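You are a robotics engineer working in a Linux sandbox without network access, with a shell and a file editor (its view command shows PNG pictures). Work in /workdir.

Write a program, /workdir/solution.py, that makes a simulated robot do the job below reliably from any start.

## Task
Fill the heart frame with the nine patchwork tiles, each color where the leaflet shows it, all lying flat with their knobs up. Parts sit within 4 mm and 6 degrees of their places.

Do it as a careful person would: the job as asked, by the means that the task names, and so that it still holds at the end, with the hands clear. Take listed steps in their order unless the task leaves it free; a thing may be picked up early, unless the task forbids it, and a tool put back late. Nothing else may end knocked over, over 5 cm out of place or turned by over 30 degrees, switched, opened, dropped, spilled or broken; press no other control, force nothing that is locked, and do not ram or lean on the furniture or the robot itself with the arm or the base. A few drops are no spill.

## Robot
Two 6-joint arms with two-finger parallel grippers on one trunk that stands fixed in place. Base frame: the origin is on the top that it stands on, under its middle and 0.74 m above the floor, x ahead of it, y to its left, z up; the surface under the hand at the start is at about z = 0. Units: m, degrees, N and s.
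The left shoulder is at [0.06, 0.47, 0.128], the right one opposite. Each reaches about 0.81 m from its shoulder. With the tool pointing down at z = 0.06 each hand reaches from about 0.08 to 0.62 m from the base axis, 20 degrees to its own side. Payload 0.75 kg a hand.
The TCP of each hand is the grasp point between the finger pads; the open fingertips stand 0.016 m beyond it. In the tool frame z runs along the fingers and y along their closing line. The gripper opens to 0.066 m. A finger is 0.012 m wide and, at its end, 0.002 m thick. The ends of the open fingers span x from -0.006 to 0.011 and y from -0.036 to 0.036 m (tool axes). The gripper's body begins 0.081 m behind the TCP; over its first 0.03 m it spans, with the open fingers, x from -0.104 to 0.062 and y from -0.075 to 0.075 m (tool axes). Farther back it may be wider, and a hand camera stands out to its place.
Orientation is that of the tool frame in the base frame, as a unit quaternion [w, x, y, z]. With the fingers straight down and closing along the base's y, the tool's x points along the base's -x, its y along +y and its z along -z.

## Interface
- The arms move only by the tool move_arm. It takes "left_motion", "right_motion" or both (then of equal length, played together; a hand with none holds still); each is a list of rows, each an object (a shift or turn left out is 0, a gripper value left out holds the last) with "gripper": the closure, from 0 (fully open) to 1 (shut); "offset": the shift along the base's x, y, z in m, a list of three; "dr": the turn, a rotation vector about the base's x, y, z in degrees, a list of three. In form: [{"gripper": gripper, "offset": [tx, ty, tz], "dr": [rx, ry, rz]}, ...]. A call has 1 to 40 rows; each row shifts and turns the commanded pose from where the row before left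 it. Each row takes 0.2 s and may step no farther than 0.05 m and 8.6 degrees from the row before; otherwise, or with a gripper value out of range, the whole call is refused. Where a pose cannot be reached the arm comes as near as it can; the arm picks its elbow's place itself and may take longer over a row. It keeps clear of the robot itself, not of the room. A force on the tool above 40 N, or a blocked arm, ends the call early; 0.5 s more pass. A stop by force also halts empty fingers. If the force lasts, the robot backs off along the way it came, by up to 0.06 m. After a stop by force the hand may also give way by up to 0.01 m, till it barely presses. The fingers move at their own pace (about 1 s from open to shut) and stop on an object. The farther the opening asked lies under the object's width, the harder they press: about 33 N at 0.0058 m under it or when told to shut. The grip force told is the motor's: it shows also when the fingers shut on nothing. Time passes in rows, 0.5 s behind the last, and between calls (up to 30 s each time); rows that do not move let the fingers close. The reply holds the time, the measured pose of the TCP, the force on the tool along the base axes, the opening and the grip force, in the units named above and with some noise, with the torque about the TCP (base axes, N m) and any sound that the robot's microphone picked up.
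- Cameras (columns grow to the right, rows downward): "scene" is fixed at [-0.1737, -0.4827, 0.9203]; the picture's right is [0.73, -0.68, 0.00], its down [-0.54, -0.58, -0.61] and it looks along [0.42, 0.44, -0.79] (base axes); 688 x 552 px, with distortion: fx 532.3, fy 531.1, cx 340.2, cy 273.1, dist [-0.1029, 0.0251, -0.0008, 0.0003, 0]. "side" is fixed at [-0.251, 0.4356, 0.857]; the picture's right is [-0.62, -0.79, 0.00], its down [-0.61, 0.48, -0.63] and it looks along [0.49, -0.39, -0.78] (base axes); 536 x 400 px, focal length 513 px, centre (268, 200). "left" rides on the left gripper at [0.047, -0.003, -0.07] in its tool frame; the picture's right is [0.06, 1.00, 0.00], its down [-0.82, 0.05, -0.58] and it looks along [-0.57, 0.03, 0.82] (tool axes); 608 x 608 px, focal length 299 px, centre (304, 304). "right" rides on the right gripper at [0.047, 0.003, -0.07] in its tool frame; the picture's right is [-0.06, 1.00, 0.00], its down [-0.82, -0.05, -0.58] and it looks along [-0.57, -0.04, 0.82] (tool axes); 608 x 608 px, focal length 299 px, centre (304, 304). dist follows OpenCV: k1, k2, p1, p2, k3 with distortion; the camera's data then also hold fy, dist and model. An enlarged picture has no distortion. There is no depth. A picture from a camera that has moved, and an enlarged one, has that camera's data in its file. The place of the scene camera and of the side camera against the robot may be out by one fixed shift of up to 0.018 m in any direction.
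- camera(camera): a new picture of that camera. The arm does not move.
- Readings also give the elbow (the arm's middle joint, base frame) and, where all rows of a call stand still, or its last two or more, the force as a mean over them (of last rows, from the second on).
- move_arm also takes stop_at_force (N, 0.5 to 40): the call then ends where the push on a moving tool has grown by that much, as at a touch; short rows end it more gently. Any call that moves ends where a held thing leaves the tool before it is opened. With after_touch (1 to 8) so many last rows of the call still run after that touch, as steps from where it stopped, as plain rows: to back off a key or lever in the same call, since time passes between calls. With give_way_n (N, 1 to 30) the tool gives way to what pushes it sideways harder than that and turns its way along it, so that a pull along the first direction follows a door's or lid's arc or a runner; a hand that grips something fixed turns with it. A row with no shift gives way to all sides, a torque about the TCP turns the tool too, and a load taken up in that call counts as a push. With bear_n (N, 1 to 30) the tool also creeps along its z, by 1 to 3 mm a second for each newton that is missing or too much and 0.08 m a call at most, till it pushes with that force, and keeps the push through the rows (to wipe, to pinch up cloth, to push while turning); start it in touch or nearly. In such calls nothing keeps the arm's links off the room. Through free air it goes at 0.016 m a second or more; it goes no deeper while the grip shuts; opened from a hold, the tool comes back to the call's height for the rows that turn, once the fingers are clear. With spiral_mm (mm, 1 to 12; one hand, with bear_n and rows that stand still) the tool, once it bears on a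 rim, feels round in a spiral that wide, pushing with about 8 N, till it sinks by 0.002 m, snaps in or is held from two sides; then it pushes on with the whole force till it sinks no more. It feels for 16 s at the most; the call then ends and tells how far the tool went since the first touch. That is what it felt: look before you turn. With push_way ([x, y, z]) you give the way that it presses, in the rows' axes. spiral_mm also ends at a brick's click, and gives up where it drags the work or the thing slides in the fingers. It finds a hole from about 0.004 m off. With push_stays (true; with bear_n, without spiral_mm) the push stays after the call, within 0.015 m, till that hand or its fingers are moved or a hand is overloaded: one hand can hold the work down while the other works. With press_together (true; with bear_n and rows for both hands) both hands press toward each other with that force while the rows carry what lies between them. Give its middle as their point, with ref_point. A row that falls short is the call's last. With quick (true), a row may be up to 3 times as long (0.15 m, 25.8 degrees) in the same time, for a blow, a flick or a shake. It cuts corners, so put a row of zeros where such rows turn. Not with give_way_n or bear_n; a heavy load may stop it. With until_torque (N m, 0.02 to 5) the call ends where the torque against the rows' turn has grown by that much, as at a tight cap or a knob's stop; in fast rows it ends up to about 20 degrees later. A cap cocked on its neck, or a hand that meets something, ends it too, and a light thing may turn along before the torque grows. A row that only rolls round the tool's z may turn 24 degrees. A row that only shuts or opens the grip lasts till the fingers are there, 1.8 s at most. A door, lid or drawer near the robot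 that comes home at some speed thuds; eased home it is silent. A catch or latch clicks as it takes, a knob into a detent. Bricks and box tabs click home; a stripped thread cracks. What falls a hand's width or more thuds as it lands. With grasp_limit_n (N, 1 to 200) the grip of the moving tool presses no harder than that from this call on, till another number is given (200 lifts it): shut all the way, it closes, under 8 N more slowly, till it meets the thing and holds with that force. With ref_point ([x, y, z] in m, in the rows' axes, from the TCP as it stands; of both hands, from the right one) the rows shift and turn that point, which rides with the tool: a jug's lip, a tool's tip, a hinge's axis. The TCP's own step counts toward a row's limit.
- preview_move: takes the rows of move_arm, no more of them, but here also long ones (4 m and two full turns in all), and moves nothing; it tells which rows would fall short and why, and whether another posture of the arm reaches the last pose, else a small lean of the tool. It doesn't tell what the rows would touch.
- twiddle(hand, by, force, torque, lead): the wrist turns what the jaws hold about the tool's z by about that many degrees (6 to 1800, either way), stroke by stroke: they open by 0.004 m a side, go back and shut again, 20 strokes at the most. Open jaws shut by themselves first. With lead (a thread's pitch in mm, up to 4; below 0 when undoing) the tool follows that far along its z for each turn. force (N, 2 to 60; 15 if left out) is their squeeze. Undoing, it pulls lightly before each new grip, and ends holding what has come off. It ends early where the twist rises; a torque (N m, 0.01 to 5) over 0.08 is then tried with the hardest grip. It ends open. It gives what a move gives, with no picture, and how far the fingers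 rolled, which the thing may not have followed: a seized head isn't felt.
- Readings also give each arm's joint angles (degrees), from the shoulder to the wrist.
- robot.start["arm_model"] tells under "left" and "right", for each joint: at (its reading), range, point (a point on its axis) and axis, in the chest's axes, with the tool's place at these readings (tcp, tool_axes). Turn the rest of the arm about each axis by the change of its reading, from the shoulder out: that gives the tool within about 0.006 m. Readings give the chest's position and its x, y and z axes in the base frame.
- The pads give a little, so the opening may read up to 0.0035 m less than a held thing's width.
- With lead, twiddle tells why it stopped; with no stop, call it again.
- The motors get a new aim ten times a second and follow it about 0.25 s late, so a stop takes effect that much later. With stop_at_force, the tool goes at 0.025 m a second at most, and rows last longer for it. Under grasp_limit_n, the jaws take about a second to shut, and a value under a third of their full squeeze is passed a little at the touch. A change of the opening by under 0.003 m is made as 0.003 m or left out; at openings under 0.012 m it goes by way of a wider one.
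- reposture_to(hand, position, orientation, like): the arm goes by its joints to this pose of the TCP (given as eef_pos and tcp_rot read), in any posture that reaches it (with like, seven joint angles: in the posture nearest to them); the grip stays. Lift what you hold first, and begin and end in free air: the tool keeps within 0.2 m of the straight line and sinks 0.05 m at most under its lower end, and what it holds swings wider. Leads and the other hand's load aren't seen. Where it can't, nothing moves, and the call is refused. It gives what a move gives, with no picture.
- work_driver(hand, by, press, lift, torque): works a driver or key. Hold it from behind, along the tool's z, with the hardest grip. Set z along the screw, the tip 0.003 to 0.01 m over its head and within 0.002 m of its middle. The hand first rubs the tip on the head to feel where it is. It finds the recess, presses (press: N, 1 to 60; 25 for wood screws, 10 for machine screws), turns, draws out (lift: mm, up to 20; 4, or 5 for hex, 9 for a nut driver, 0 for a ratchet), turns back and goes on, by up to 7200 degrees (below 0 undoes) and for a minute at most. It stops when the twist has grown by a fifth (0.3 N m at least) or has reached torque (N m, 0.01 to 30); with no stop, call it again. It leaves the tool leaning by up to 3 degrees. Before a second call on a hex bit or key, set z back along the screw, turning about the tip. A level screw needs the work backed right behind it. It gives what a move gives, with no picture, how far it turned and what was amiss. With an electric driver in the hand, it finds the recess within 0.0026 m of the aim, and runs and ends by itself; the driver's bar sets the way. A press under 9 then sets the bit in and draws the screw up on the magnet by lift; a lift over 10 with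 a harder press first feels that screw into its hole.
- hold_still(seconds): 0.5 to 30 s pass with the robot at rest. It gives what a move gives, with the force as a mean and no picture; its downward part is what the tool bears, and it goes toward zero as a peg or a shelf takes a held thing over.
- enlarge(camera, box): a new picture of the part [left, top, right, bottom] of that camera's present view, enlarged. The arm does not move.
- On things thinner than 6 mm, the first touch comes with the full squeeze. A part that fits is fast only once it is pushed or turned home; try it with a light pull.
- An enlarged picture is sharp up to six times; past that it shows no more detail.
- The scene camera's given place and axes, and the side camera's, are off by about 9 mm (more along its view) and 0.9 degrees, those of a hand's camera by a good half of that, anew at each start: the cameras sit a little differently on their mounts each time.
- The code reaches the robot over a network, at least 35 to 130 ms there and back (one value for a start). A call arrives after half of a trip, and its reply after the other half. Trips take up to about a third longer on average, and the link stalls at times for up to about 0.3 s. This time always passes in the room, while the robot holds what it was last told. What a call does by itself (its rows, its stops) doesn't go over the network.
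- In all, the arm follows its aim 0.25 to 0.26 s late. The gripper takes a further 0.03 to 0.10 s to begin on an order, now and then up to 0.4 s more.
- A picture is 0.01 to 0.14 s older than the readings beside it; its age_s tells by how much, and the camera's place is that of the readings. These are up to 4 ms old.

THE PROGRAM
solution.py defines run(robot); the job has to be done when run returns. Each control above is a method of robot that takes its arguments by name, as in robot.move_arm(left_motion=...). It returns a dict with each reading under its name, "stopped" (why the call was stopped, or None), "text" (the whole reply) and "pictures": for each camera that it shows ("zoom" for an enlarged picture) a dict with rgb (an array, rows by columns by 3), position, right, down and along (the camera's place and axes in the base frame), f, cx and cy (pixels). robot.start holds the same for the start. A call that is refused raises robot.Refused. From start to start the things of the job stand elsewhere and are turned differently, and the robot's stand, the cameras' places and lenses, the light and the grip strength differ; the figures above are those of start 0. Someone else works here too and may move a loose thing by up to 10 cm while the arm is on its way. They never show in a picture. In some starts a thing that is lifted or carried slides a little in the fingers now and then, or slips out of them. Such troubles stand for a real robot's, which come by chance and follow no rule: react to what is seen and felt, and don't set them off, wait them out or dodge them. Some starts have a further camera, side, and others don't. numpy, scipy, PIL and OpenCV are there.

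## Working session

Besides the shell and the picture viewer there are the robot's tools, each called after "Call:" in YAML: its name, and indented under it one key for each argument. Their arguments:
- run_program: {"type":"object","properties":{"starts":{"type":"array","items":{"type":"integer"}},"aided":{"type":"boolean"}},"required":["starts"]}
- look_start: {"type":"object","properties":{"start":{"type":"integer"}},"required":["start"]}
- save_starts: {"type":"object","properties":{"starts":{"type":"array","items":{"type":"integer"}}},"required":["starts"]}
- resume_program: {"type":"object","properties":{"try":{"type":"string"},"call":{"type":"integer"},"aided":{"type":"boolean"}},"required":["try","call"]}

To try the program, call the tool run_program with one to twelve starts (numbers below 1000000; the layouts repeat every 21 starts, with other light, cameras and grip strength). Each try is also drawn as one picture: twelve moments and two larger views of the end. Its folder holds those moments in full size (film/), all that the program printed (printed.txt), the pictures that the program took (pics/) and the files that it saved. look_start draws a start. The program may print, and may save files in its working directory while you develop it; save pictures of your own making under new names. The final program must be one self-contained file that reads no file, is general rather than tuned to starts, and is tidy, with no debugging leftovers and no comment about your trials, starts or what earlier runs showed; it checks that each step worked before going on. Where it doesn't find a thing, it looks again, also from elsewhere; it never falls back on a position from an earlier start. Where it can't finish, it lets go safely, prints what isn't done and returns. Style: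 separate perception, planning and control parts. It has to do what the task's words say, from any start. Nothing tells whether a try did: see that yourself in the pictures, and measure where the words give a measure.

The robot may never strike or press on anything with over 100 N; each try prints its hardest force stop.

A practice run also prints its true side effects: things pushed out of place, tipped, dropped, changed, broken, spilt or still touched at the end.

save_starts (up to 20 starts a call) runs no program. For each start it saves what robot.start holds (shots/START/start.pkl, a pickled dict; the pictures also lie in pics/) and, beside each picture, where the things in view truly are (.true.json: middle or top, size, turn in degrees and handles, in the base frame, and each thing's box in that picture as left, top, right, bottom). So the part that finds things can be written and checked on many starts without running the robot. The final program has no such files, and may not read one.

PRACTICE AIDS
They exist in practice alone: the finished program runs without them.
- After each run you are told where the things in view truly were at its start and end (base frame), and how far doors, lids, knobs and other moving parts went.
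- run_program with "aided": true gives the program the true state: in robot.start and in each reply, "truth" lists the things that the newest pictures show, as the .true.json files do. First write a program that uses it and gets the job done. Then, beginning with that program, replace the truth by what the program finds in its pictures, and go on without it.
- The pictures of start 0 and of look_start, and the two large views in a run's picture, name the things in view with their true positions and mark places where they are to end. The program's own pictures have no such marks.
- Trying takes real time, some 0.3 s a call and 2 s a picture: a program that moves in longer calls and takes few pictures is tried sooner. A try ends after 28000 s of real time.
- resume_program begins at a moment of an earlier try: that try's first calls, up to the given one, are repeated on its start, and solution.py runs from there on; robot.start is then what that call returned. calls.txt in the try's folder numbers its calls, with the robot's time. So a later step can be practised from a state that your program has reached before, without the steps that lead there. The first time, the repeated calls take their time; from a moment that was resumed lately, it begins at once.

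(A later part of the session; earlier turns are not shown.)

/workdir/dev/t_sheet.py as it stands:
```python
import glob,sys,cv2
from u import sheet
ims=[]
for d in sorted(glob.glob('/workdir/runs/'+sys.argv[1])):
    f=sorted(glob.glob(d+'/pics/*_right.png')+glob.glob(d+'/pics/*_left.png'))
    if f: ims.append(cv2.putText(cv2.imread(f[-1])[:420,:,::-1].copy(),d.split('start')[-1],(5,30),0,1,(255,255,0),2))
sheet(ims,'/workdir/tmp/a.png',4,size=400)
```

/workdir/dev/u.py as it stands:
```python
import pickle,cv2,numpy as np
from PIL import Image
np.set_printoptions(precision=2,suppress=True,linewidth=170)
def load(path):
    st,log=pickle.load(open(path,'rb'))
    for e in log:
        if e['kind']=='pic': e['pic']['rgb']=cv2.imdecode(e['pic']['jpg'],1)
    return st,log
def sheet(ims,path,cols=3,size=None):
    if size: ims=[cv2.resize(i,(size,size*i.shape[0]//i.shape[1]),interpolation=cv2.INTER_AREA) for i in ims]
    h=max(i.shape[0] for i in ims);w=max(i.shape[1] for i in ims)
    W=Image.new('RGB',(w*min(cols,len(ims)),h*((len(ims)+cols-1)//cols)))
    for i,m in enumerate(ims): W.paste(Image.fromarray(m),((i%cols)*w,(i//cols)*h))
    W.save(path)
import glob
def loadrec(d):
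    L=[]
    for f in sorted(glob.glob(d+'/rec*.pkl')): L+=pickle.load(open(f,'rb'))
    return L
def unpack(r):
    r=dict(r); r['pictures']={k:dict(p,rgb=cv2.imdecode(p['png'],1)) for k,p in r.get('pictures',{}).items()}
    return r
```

Call:
run_program:
  starts: [1050,1072,1094,1116,1138,1160,1182,1204,1226,1248,1270]

```text
start 1050: the program ran to its end; ended at 803 s after 375 calls; force stops 0; side effects: none; picture: runs/026_start1050/film.png
truly, at the start (base frame, m): heart frame middle [0.328, -0.001, 0.024], turned -89.0 degrees; square tile middle [0.329, -0.226, 0.024], turned -130.0 degrees; trapezoid tile middle [0.435, 0.28, 0.024], turned -44.0 degrees; slanted tile middle [0.171, -0.272, 0.021], turned 7.0 degrees; triangle tile middle [0.178, 0.205, 0.024], turned -71.0 degrees; quarter tile middle [0.506, -0.375, 0.022], turned -123.0 degrees; quarter tile middle [0.196, 0.313, 0.024], turned 87.0 degrees; quarter tile middle [0.314, 0.315, 0.024], turned -44.0 degrees; wedge tile middle [0.432, -0.204, 0.024], turned -29.0 degrees; wedge tile middle [0.32, 0.203, 0.024], turned 21.0 degrees; patchwork project board middle [0.329, 0.0, 0.005], turned -89.0 degrees; patchwork leaflet middle [0.595, 0.006, 0.133], turned -89.0 degrees
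truly, at the end (base frame, m): heart frame middle [0.328, -0.001, 0.024], turned -89.0 degrees; square tile middle [0.267, -0.002, 0.044], turned -178.0 degrees; trapezoid tile middle [0.341, -0.048, 0.044], turned -88.0 degrees; slanted tile middle [0.34, 0.026, 0.044], turned -87.0 degrees; triangle tile middle [0.314, 0.073, 0.044], turned -88.0 degrees; quarter tile middle [0.364, 0.086, 0.044], turned -87.0 degrees; quarter tile middle [0.401, 0.051, 0.044], turned -88.0 degrees; quarter tile middle [0.403, -0.046, 0.044], turned -88.0 degrees; wedge tile middle [0.393, -0.083, 0.044], turned -88.0 degrees; wedge tile middle [0.342, -0.085, 0.044], turned -89.0 degrees; patchwork project board middle [0.329, -0.001, 0.005], turned -89.0 degrees
Setback: the teal tile lies at another slant than it seemed
All nine tiles are in place.

start 1072: the program ran to its end; ended at 787 s after 373 calls; force stops 0; side effects: none; picture: runs/026_start1072/film.png
truly, at the start (base frame, m): heart frame middle [0.325, -0.014, 0.024], turned -93.0 degrees; square tile middle [0.308, -0.239, 0.024], turned -134.0 degrees; trapezoid tile middle [0.502, 0.315, 0.023], turned 149.0 degrees; slanted tile middle [0.174, -0.346, 0.024], turned -92.0 degrees; triangle tile middle [0.209, 0.249, 0.024], turned -123.0 degrees; quarter tile middle [0.39, -0.392, 0.024], turned 148.0 degrees; quarter tile middle [0.218, 0.388, 0.021], turned 83.0 degrees; quarter tile middle [0.332, 0.339, 0.024], turned 2.0 degrees; wedge tile middle [0.412, -0.225, 0.024], turned -33.0 degrees; wedge tile middle [0.296, 0.183, 0.024], turned 88.0 degrees; patchwork project board middle [0.326, -0.015, 0.005], turned -93.0 degrees; patchwork leaflet middle [0.604, -0.007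, 0.133], turned -92.0 degrees
truly, at the end (base frame, m): heart frame middle [0.325, -0.015, 0.024], turned -93.0 degrees; square tile middle [0.263, -0.011, 0.044], turned 177.0 degrees; trapezoid tile middle [0.334, -0.064, 0.044], turned -93.0 degrees; slanted tile middle [0.339, 0.009, 0.044], turned 87.0 degrees; triangle tile middle [0.317, 0.059, 0.044], turned -93.0 degrees; quarter tile middle [0.366, 0.067, 0.044], turned -92.0 degrees; quarter tile middle [0.401, 0.031, 0.044], turned -92.0 degrees; quarter tile middle [0.397, -0.067, 0.044], turned -93.0 degrees; wedge tile middle [0.383, -0.102, 0.044], turned -94.0 degrees; wedge tile middle [0.333, -0.1, 0.044], turned -92.0 degrees; patchwork project board middle [0.326, -0.015, 0.005], turned -93.0 degrees
All nine tiles are in place.

start 1094: the program ran to its end; ended at 781 s after 372 calls; force stops 0; side effects: none; picture: runs/026_start1094/film.png
truly, at the start (base frame, m): heart frame middle [0.337, 0.011, 0.024], turned -92.0 degrees; square tile middle [0.326, -0.214, 0.024], turned -133.0 degrees; trapezoid tile middle [0.499, 0.324, 0.025], turned 171.0 degrees; slanted tile middle [0.209, -0.341, 0.024], turned -5.0 degrees; triangle tile middle [0.219, 0.205, 0.024], turned 111.0 degrees; quarter tile middle [0.419, -0.38, 0.022], turned -30.0 degrees; quarter tile middle [0.209, 0.4, 0.023], turned 18.0 degrees; quarter tile middle [0.342, 0.326, 0.024], turned -47.0 degrees; wedge tile middle [0.429, -0.198, 0.024], turned -32.0 degrees; wedge tile middle [0.415, 0.189, 0.024], turned 165.0 degrees; patchwork project board middle [0.338, 0.011, 0.005], turned -92.0 degrees; patchwork leaflet middle [0.614, 0.003, 0.133], turned -93.0 degrees
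truly, at the end (base frame, m): heart frame middle [0.337, 0.011, 0.024], turned -92.0 degrees; square tile middle [0.276, 0.013, 0.044], turned 179.0 degrees; trapezoid tile middle [0.347, -0.037, 0.044], turned -91.0 degrees; slanted tile middle [0.35, 0.036, 0.044], turned -91.0 degrees; triangle tile middle [0.327, 0.085, 0.044], turned -91.0 degrees; quarter tile middle [0.378, 0.095, 0.044], turned -91.0 degrees; quarter tile middle [0.413, 0.058, 0.044], turned -93.0 degrees; quarter tile middle [0.41, -0.039, 0.044], turned -92.0 degrees; wedge tile middle [0.398, -0.076, 0.044], turned -91.0 degrees; wedge tile middle [0.348, -0.075, 0.044], turned -92.0 degrees; patchwork project board middle [0.338, 0.011, 0.005], turned -92.0 degrees
All nine tiles are in place.

start 1116: the program ran to its end; ended at 814 s after 372 calls; force stops 0; side effects: none; picture: runs/026_start1116/film.png
truly, at the start (base frame, m): heart frame middle [0.32, 0.007, 0.024], turned -92.0 degrees; square tile middle [0.283, -0.206, 0.024], turned 154.0 degrees; trapezoid tile middle [0.482, 0.366, 0.024], turned 34.0 degrees; slanted tile middle [0.172, -0.252, 0.024], turned 178.0 degrees; triangle tile middle [0.191, 0.225, 0.024], turned 81.0 degrees; quarter tile middle [0.442, -0.331, 0.024], turned -160.0 degrees; quarter tile middle [0.228, 0.341, 0.024], turned -137.0 degrees; quarter tile middle [0.326, 0.322, 0.024], turned -47.0 degrees; wedge tile middle [0.411, -0.202, 0.024], turned -32.0 degrees; wedge tile middle [0.315, 0.201, 0.024], turned -126.0 degrees; patchwork project board middle [0.321, 0.007, 0.005], turned -92.0 degrees; patchwork leaflet middle [0.598, 0.012, 0.133], turned -93.0 degrees
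truly, at the end (base frame, m): heart frame middle [0.32, 0.007, 0.024], turned -92.0 degrees; square tile middle [0.258, 0.009, 0.044], turned 178.0 degrees; trapezoid tile middle [0.331, -0.042, 0.044], turned -91.0 degrees; slanted tile middle [0.334, 0.031, 0.044], turned 89.0 degrees; triangle tile middle [0.31, 0.081, 0.044], turned -92.0 degrees; quarter tile middle [0.361, 0.091, 0.044], turned -92.0 degrees; quarter tile middle [0.396, 0.054, 0.044], turned -92.0 degrees; quarter tile middle [0.393, -0.044, 0.044], turned -92.0 degrees; wedge tile middle [0.379, -0.082, 0.044], turned -93.0 degrees; wedge tile middle [0.331, -0.079, 0.044], turned -92.0 degrees; patchwork project board middle [0.321, 0.007, 0.005], turned -92.0 degrees
All nine tiles are in place.

start 1138: the program ran to its end; ended at 800 s after 377 calls; force stops 0; side effects: none; picture: runs/026_start1138/film.png
truly, at the start (base frame, m): heart frame middle [0.35, 0.04, 0.024], turned -89.0 degrees; square tile middle [0.349, -0.185, 0.024], turned -130.0 degrees; trapezoid tile middle [0.477, 0.432, 0.022], turned 5.0 degrees; slanted tile middle [0.243, -0.325, 0.024], turned 100.0 degrees; triangle tile middle [0.243, 0.248, 0.024], turned 46.0 degrees; quarter tile middle [0.392, -0.35, 0.022], turned 61.0 degrees; quarter tile middle [0.202, 0.392, 0.024], turned -150.0 degrees; quarter tile middle [0.341, 0.355, 0.024], turned -44.0 degrees; wedge tile middle [0.452, -0.165, 0.024], turned -29.0 degrees; wedge tile middle [0.464, 0.284, 0.024], turned -85.0 degrees; patchwork project board middle [0.351, 0.04, 0.005], turned -89.0 degrees; patchwork leaflet middle [0.628, 0.031, 0.133], turned -89.0 degrees
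truly, at the end (base frame, m): heart frame middle [0.35, 0.039, 0.024], turned -89.0 degrees; square tile middle [0.289, 0.039, 0.044], turned 0.0 degrees; trapezoid tile middle [0.361, -0.009, 0.044], turned -90.0 degrees; slanted tile middle [0.362, 0.065, 0.044], turned -89.0 degrees; triangle tile middle [0.337, 0.113, 0.044], turned -89.0 degrees; quarter tile middle [0.387, 0.124, 0.044], turned -89.0 degrees; quarter tile middle [0.423, 0.091, 0.044], turned -91.0 degrees; quarter tile middle [0.424, -0.007, 0.044], turned -89.0 degrees; wedge tile middle [0.415, -0.046, 0.044], turned -90.0 degrees; wedge tile middle [0.364, -0.046, 0.044], turned -90.0 degrees; patchwork project board middle [0.351, 0.04, 0.005], turned -89.0 degrees
All nine tiles are in place.

start 1160: the program ran to its end; ended at 906 s after 429 calls; force stops 0; side effects: none; picture: runs/026_start1160/film.png
truly, at the start (base frame, m): heart frame middle [0.37, -0.015, 0.024], turned -95.0 degrees; square tile middle [0.291, -0.328, 0.024], turned 165.0 degrees; trapezoid tile middle [0.537, 0.279, 0.024], turned -3.0 degrees; slanted tile middle [0.186, -0.204, 0.022], turned -109.0 degrees; triangle tile middle [0.283, 0.203, 0.024], turned 40.0 degrees; quarter tile middle [0.49, -0.367, 0.024], turned 27.0 degrees; quarter tile middle [0.294, 0.322, 0.024], turned -140.0 degrees; quarter tile middle [0.39, 0.3, 0.024], turned -50.0 degrees; wedge tile middle [0.451, -0.228, 0.024], turned -35.0 degrees; wedge tile middle [0.384, 0.188, 0.024], turned 15.0 degrees; patchwork project board middle [0.37, -0.015, 0.005], turned -95.0 degrees; patchwork leaflet middle [0.636, -0.037, 0.133], turned -95.0 degrees
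truly, at the end (base frame, m): heart frame middle [0.37, -0.015, 0.024], turned -95.0 degrees; square tile middle [0.309, -0.011, 0.044], turned -5.0 degrees; trapezoid tile middle [0.379, -0.066, 0.044], turned -95.0 degrees; slanted tile middle [0.385, 0.009, 0.044], turned 85.0 degrees; triangle tile middle [0.364, 0.06, 0.044], turned -95.0 degrees; quarter tile middle [0.414, 0.067, 0.044], turned -92.0 degrees; quarter tile middle [0.447, 0.028, 0.044], turned -94.0 degrees; quarter tile middle [0.44, -0.07, 0.044], turned -94.0 degrees; wedge tile middle [0.426, -0.104, 0.044], turned -94.0 degrees; wedge tile middle [0.376, -0.102, 0.044], turned -95.0 degrees; patchwork project board middle [0.37, -0.015, 0.005], turned -95.0 degrees
Setback: the red tile is not where it was
All nine tiles are in place.

start 1182: the program ran to its end; ended at 846 s after 400 calls; force stops 0; side effects: none; picture: runs/026_start1182/film.png
truly, at the start (base frame, m): heart frame middle [0.264, 0.023, 0.024], turned 167.0 degrees; square tile middle [0.335, -0.223, 0.024], turned -138.0 degrees; trapezoid tile middle [0.511, 0.263, 0.024], turned -52.0 degrees; slanted tile middle [0.204, -0.223, 0.024], turned 174.0 degrees; triangle tile middle [0.258, 0.245, 0.024], turned 116.0 degrees; quarter tile middle [0.387, -0.382, 0.024], turned -146.0 degrees; quarter tile middle [0.234, 0.348, 0.021], turned 2.0 degrees; quarter tile middle [0.396, 0.314, 0.024], turned -52.0 degrees; wedge tile middle [0.243, -0.385, 0.017], turned 135.0 degrees; wedge tile middle [0.493, 0.079, 0.024], turned 83.0 degrees; patchwork project board middle [0.366, 0.0, 0.005], turned -97.0 degrees; patchwork leaflet middle [0.631, -0.031, 0.133], turned -97.0 degrees
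truly, at the end (base frame, m): heart frame middle [0.264, 0.023, 0.024], turned 167.0 degrees; square tile middle [0.278, 0.083, 0.044], turned -13.0 degrees; trapezoid tile middle [0.214, 0.022, 0.044], turned 167.0 degrees; slanted tile middle [0.285, 0.005, 0.044], turned 167.0 degrees; triangle tile middle [0.339, 0.015, 0.044], turned 166.0 degrees; quarter tile middle [0.339, -0.036, 0.044], turned 166.0 degrees; quarter tile middle [0.296, -0.062, 0.044], turned 167.0 degrees; quarter tile middle [0.2, -0.039, 0.044], turned 167.0 degrees; wedge tile middle [0.169, -0.019, 0.044], turned 167.0 degrees; wedge tile middle [0.178, 0.029, 0.044], turned 166.0 degrees; patchwork project board middle [0.366, 0.0, 0.005], turned -97.0 degrees
All nine tiles are in place.

start 1204: the program ran to its end; ended at 871 s after 394 calls; force stops 0; side effects: none; picture: runs/026_start1204/film.png
truly, at the start (base frame, m): heart frame middle [0.329, 0.006, 0.024], turned -91.0 degrees; square tile middle [0.292, -0.343, 0.024], turned -179.0 degrees; trapezoid tile middle [0.493, 0.335, 0.024], turned -44.0 degrees; slanted tile middle [0.162, -0.278, 0.023], turned 141.0 degrees; triangle tile middle [0.229, 0.218, 0.024], turned 44.0 degrees; quarter tile middle [0.481, -0.352, 0.023], turned -84.0 degrees; quarter tile middle [0.232, 0.338, 0.024], turned -136.0 degrees; quarter tile middle [0.33, 0.321, 0.024], turned -46.0 degrees; wedge tile middle [0.424, -0.202, 0.024], turned -31.0 degrees; wedge tile middle [0.331, 0.209, 0.024], turned 19.0 degrees; patchwork project board middle [0.33, 0.006, 0.005], turned -91.0 degrees; patchwork leaflet middle [0.599, -0.042, 0.133], turned -92.0 degrees
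truly, at the end (base frame, m): heart frame middle [0.329, 0.006, 0.024], turned -91.0 degrees; square tile middle [0.268, 0.007, 0.044], turned 89.0 degrees; trapezoid tile middle [0.34, -0.042, 0.044], turned -91.0 degrees; slanted tile middle [0.343, 0.031, 0.044], turned -91.0 degrees; triangle tile middle [0.319, 0.08, 0.044], turned -91.0 degrees; quarter tile middle [0.37, 0.091, 0.044], turned -91.0 degrees; quarter tile middle [0.404, 0.053, 0.044], turned -91.0 degrees; quarter tile middle [0.403, -0.045, 0.044], turned -92.0 degrees; wedge tile middle [0.391, -0.081, 0.044], turned -92.0 degrees; wedge tile middle [0.341, -0.08, 0.044], turned -91.0 degrees; patchwork project board middle [0.33, 0.006, 0.005], turned -91.0 degrees
Setback: the green tile is not where it was
All nine tiles are in place.

start 1226: the program ran to its end; ended at 878 s after 405 calls; force stops 0; side effects: none; picture: runs/026_start1226/film.png
truly, at the start (base frame, m): heart frame middle [0.367, 0.008, 0.024], turned -90.0 degrees; square tile middle [0.246, -0.189, 0.024], turned 90.0 degrees; trapezoid tile middle [0.538, 0.335, 0.021], turned 55.0 degrees; slanted tile middle [0.274, -0.351, 0.024], turned 73.0 degrees; triangle tile middle [0.261, 0.216, 0.024], turned 45.0 degrees; quarter tile middle [0.514, -0.347, 0.024], turned -77.0 degrees; quarter tile middle [0.208, 0.389, 0.024], turned -135.0 degrees; quarter tile middle [0.359, 0.323, 0.024], turned -45.0 degrees; wedge tile middle [0.468, -0.197, 0.024], turned -30.0 degrees; wedge tile middle [0.363, 0.201, 0.024], turned -76.0 degrees; patchwork project board middle [0.368, 0.008, 0.005], turned -90.0 degrees; patchwork leaflet middle [0.635, 0.01, 0.133], turned -90.0 degrees
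truly, at the end (base frame, m): heart frame middle [0.367, 0.008, 0.024], turned -89.0 degrees; square tile middle [0.306, 0.007, 0.044], turned -89.0 degrees; trapezoid tile middle [0.381, -0.042, 0.044], turned -89.0 degrees; slanted tile middle [0.379, 0.033, 0.044], turned 90.0 degrees; triangle tile middle [0.354, 0.082, 0.044], turned -89.0 degrees; quarter tile middle [0.404, 0.094, 0.044], turned -87.0 degrees; quarter tile middle [0.44, 0.058, 0.044], turned -90.0 degrees; quarter tile middle [0.442, -0.039, 0.044], turned -88.0 degrees; wedge tile middle [0.431, -0.077, 0.044], turned -89.0 degrees; wedge tile middle [0.382, -0.077, 0.044], turned -90.0 degrees; patchwork project board middle [0.368, 0.008, 0.005], turned -90.0 degrees
All nine tiles are in place.

start 1248: the program ran to its end; ended at 820 s after 378 calls; force stops 0; side effects: none; picture: runs/026_start1248/film.png
truly, at the start (base frame, m): heart frame middle [0.356, 0.037, 0.024], turned -90.0 degrees; square tile middle [0.351, -0.188, 0.024], turned -131.0 degrees; trapezoid tile middle [0.471, 0.315, 0.024], turned -45.0 degrees; slanted tile middle [0.195, -0.291, 0.023], turned 15.0 degrees; triangle tile middle [0.252, 0.247, 0.024], turned 45.0 degrees; quarter tile middle [0.517, -0.359, 0.02], turned 0.0 degrees; quarter tile middle [0.253, 0.367, 0.024], turned -135.0 degrees; quarter tile middle [0.351, 0.353, 0.024], turned -45.0 degrees; wedge tile middle [0.454, -0.169, 0.024], turned -30.0 degrees; wedge tile middle [0.354, 0.241, 0.024], turned 20.0 degrees; patchwork project board middle [0.356, 0.037, 0.005], turned -90.0 degrees; patchwork leaflet middle [0.639, -0.004, 0.133], turned -94.0 degrees
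truly, at the end (base frame, m): heart frame middle [0.355, 0.037, 0.024], turned -90.0 degrees; square tile middle [0.294, 0.037, 0.044], turned 0.0 degrees; trapezoid tile middle [0.367, -0.012, 0.044], turned -90.0 degrees; slanted tile middle [0.368, 0.062, 0.044], turned -90.0 degrees; triangle tile middle [0.344, 0.111, 0.044], turned -90.0 degrees; quarter tile middle [0.393, 0.122, 0.044], turned -89.0 degrees; quarter tile middle [0.428, 0.087, 0.044], turned -92.0 degrees; quarter tile middle [0.43, -0.011, 0.044], turned -90.0 degrees; wedge tile middle [0.42, -0.048, 0.044], turned -91.0 degrees; wedge tile middle [0.369, -0.048, 0.044], turned -90.0 degrees; patchwork project board middle [0.356, 0.037, 0.005], turned -90.0 degrees
Setback: the brown tile is not where it was
All nine tiles are in place.

start 1270: the program ran to its end; ended at 830 s after 398 calls; force stops 0; side effects: none; picture: runs/026_start1270/film.png
truly, at the start (base frame, m): heart frame middle [0.314, -0.002, 0.024], turned -92.0 degrees; square tile middle [0.296, -0.246, 0.024], turned 161.0 degrees; trapezoid tile middle [0.481, 0.348, 0.024], turned 117.0 degrees; slanted tile middle [0.176, -0.232, 0.024], turned 179.0 degrees; triangle tile middle [0.203, 0.244, 0.024], turned -99.0 degrees; quarter tile middle [0.445, -0.356, 0.024], turned -23.0 degrees; quarter tile middle [0.203, 0.382, 0.024], turned -101.0 degrees; quarter tile middle [0.323, 0.367, 0.024], turned -98.0 degrees; wedge tile middle [0.258, -0.359, 0.024], turned 158.0 degrees; wedge tile middle [0.318, 0.202, 0.024], turned 18.0 degrees; patchwork project board middle [0.315, -0.002, 0.005], turned -92.0 degrees; patchwork leaflet middle [0.6, 0.028, 0.133], turned -89.0 degrees
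truly, at the end (base frame, m): heart frame middle [0.314, -0.002, 0.024], turned -92.0 degrees; square tile middle [0.253, 0.0, 0.044], turned 88.0 degrees; trapezoid tile middle [0.325, -0.05, 0.044], turned -91.0 degrees; slanted tile middle [0.328, 0.023, 0.044], turned 89.0 degrees; triangle tile middle [0.304, 0.072, 0.044], turned -91.0 degrees; quarter tile middle [0.355, 0.082, 0.044], turned -92.0 degrees; quarter tile middle [0.391, 0.045, 0.044], turned -93.0 degrees; quarter tile middle [0.387, -0.052, 0.044], turned -92.0 degrees; wedge tile middle [0.375, -0.089, 0.044], turned -93.0 degrees; wedge tile middle [0.325, -0.087, 0.044], turned -93.0 degrees; patchwork project board middle [0.315, -0.002, 0.005], turned -92.0 degrees
Setback: the white tile is not where it was
Setback: stopped in row 15 (right hand): the held thing left the tool; the commanded pose is now the measured one
All nine tiles are in place.
```

```bash
cd /workdir && cmp solution.py bak/final_v5.py && echo same; cd dev && cat t_end.py; python t_end.py <<'EOF'
1050 328 -1 -89 267 -2 -178 341 -48 -88 340 26 -87 314 73 -88 364 86 -87 401 51 -88 403 -46 -88 393 -83 -88 342 -85 -89
1072 325 -15 -93 263 -11 177 334 -64 -93 339 9 87 317 59 -93 366 67 -92 401 31 -92 397 -67 -93 383 -102 -94 333 -100 -92
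1094 337 11 -92 276 13 179 347 -37 -91 350 36 -91 327 85 -91 378 95 -91 413 58 -93 410 -39 -92 398 -76 -91 348 -75 -92
1116 320 7 -92 258 9 178 331 -42 -91 334 31 89 310 81 -92 361 91 -92 396 54 -92 393 -44 -92 379 -82 -93 331 -79 -92
1138 350 39 -89 289 39 0 361 -9 -90 362 65 -89 337 113 -89 387 124 -89 423 91 -91 424 -7 -89 415 -46 -90 364 -46 -90
1160 370 -15 -95 309 -11 -5 379 -66 -95 385 9 85 364 60 -95 414 67 -92 447 28 -94 440 -70 -94 426 -104 -94 376 -102 -95
1182 264 23 167 278 83 -13 214 22 167 285 5 167 339 15 166 339 -36 166 296 -62 167 200 -39 167 169 -19 167 178 29 166
1204 329 6 -91 268 7 89 340 -42 -91 343 31 -91 319 80 -91 370 91 -91 404 53 -91 403 -45 -92 391 -81 -92 341 -80 -91
1226 367 8 -89 306 7 -89 381 -42 -89 379 33 90 354 82 -89 404 94 -87 440 58 -90 442 -39 -88 431 -77 -89 382 -77 -90
1248 355 37 -90 294 37 0 367 -12 -90 368 62 -90 344 111 -90 393 122 -89 428 87 -92 430 -11 -90 420 -48 -91 369 -48 -90
1270 314 -2 -92 253 0 88 325 -50 -91 328 23 89 304 72 -91 355 82 -92 391 45 -93 387 -52 -92 375 -89 -93 325 -87 -93
EOF
python t_sheet.py '026_*'
```

```text
same
# rows: start, then x y yaw (mm, deg) of frame, square, trapezoid, slanted, triangle, 3 quarters, 2 wedges
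from lib import *
np.set_printoptions(precision=1,suppress=True,linewidth=200,floatmode='fixed')
A=flat_pose(0,0,0,45*DEG);nom=[]
for k in (0,1,2,3,4,5,6,8,7):
    s=SLOTS[k];P=apply(A@s.pose,at_height(SHAPES[s.kind].core,0))[:,:2]
    nom.append(((P.max(0)+P.min(0))/2+[0,-0.10925+0.07*2**.5])*1e3)
per=np.array([90,360,180]+[360]*6)
for l in sys.stdin:
    v=np.array(l.split(),float);f=v[1:4];t=v[4:].reshape(9,3)
    loc=(t[:,:2]-f[:2])@turn(UP*f[2]*DEG)[:2,:2]
    print(int(v[0]),'mm',np.linalg.norm(loc-nom,axis=1),'deg',abs((t[:,2]-f[2]+per/2)%per-per/2).max())
1050 mm [1.3 2.5 2.9 2.5 2.3 1.4 3.2 2.4 2.6] deg 2.0
1072 mm [2.5 2.3 1.8 1.7 2.7 1.1 1.3 2.1 2.6] deg 1.0
1094 mm [1.3 2.6 2.5 2.3 1.3 0.3 2.1 0.8 0.8] deg 1.0
1116 mm [2.3 1.2 1.4 2.3 1.3 0.3 1.1 2.1 0.8] deg 1.0
1138 mm [1.6 3.7 2.3 1.5 0.9 1.4 2.6 0.6 2.3] deg 2.0
1160 mm [1.9 0.9 1.7 2.3 2.7 1.6 0.8 1.8 1.4] deg 3.0
1182 mm [1.9 1.7 1.7 1.5 2.1 1.3 1.1 2.8 1.4] deg 1.0
1204 mm [1.3 2.4 1.1 1.0 0.9 1.3 0.4 0.4 1.3] deg 1.0
1226 mm [1.3 1.2 2.1 1.5 0.9 1.0 1.3 1.3 1.3] deg 2.0
1248 mm [1.2 1.8 1.5 0.7 1.3 1.6 1.6 1.4 1.0] deg 2.0
1270 mm [1.3 1.9 1.6 2.3 1.3 0.8 2.1 0.8 1.3] deg 1.0
```

View /workdir/tmp/a.png

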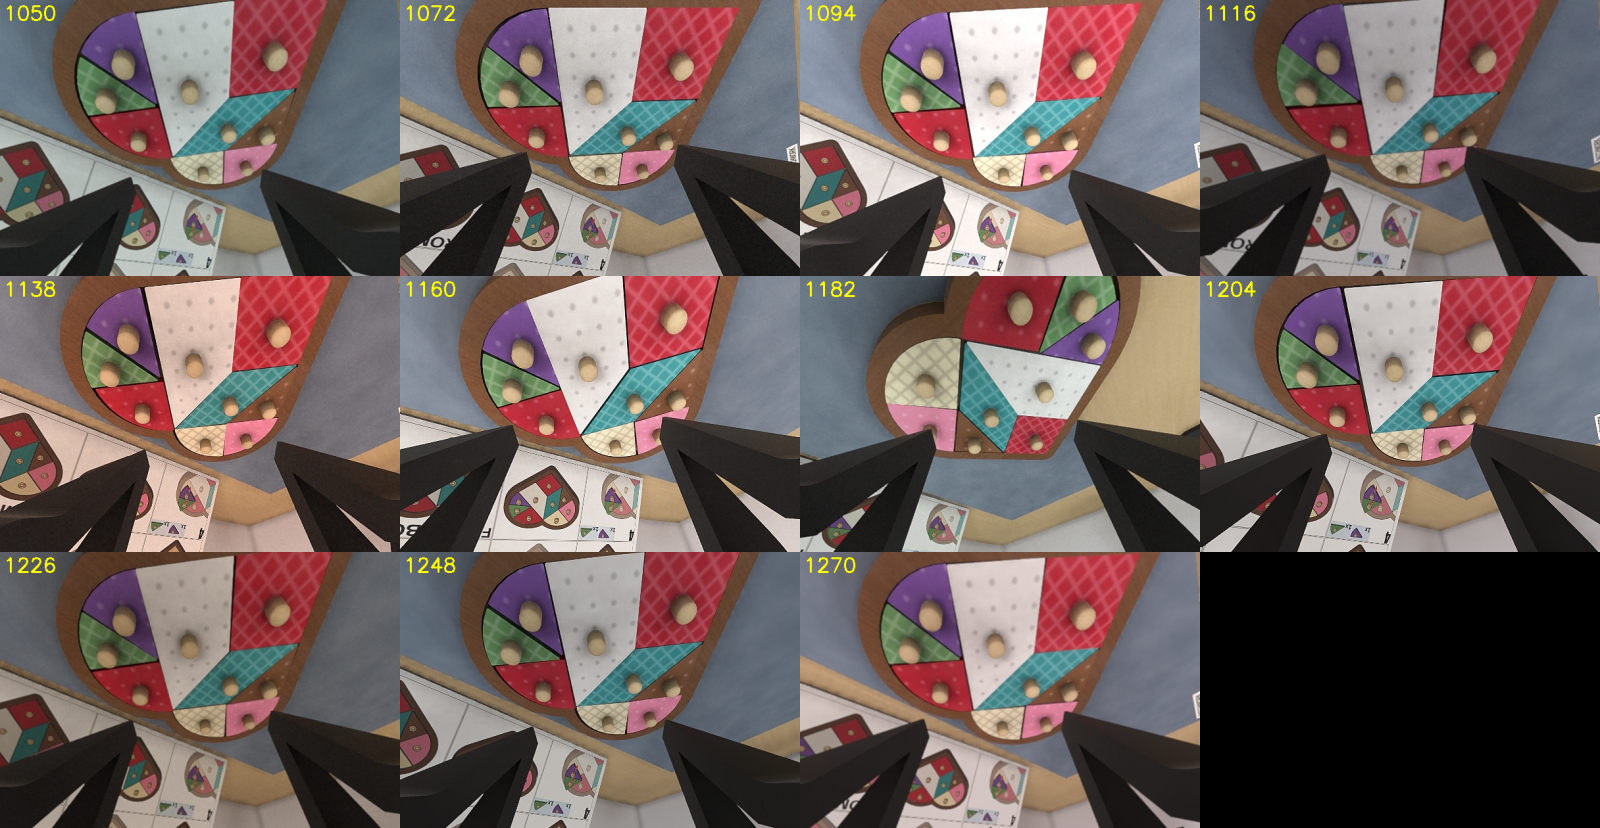

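```bash
cd /workdir && cat dev/t_sheet.py; wc solution.py; ls
```

```text
import glob,sys,cv2
from u import sheet
ims=[]
for d in sorted(glob.glob('/workdir/runs/'+sys.argv[1])):
    f=sorted(glob.glob(d+'/pics/*_right.png')+glob.glob(d+'/pics/*_left.png'))
    if f: ims.append(cv2.putText(cv2.imread(f[-1])[:420,:,::-1].copy(),d.split('start')[-1],(5,30),0,1,(255,255,0),2))
sheet(ims,'/workdir/tmp/a.png',4,size=400)
 2021 10780 95355 solution.py
__pycache__
bak
build.sh
dev
pics
runs
shots
solution.py
src
start0
tmp
```

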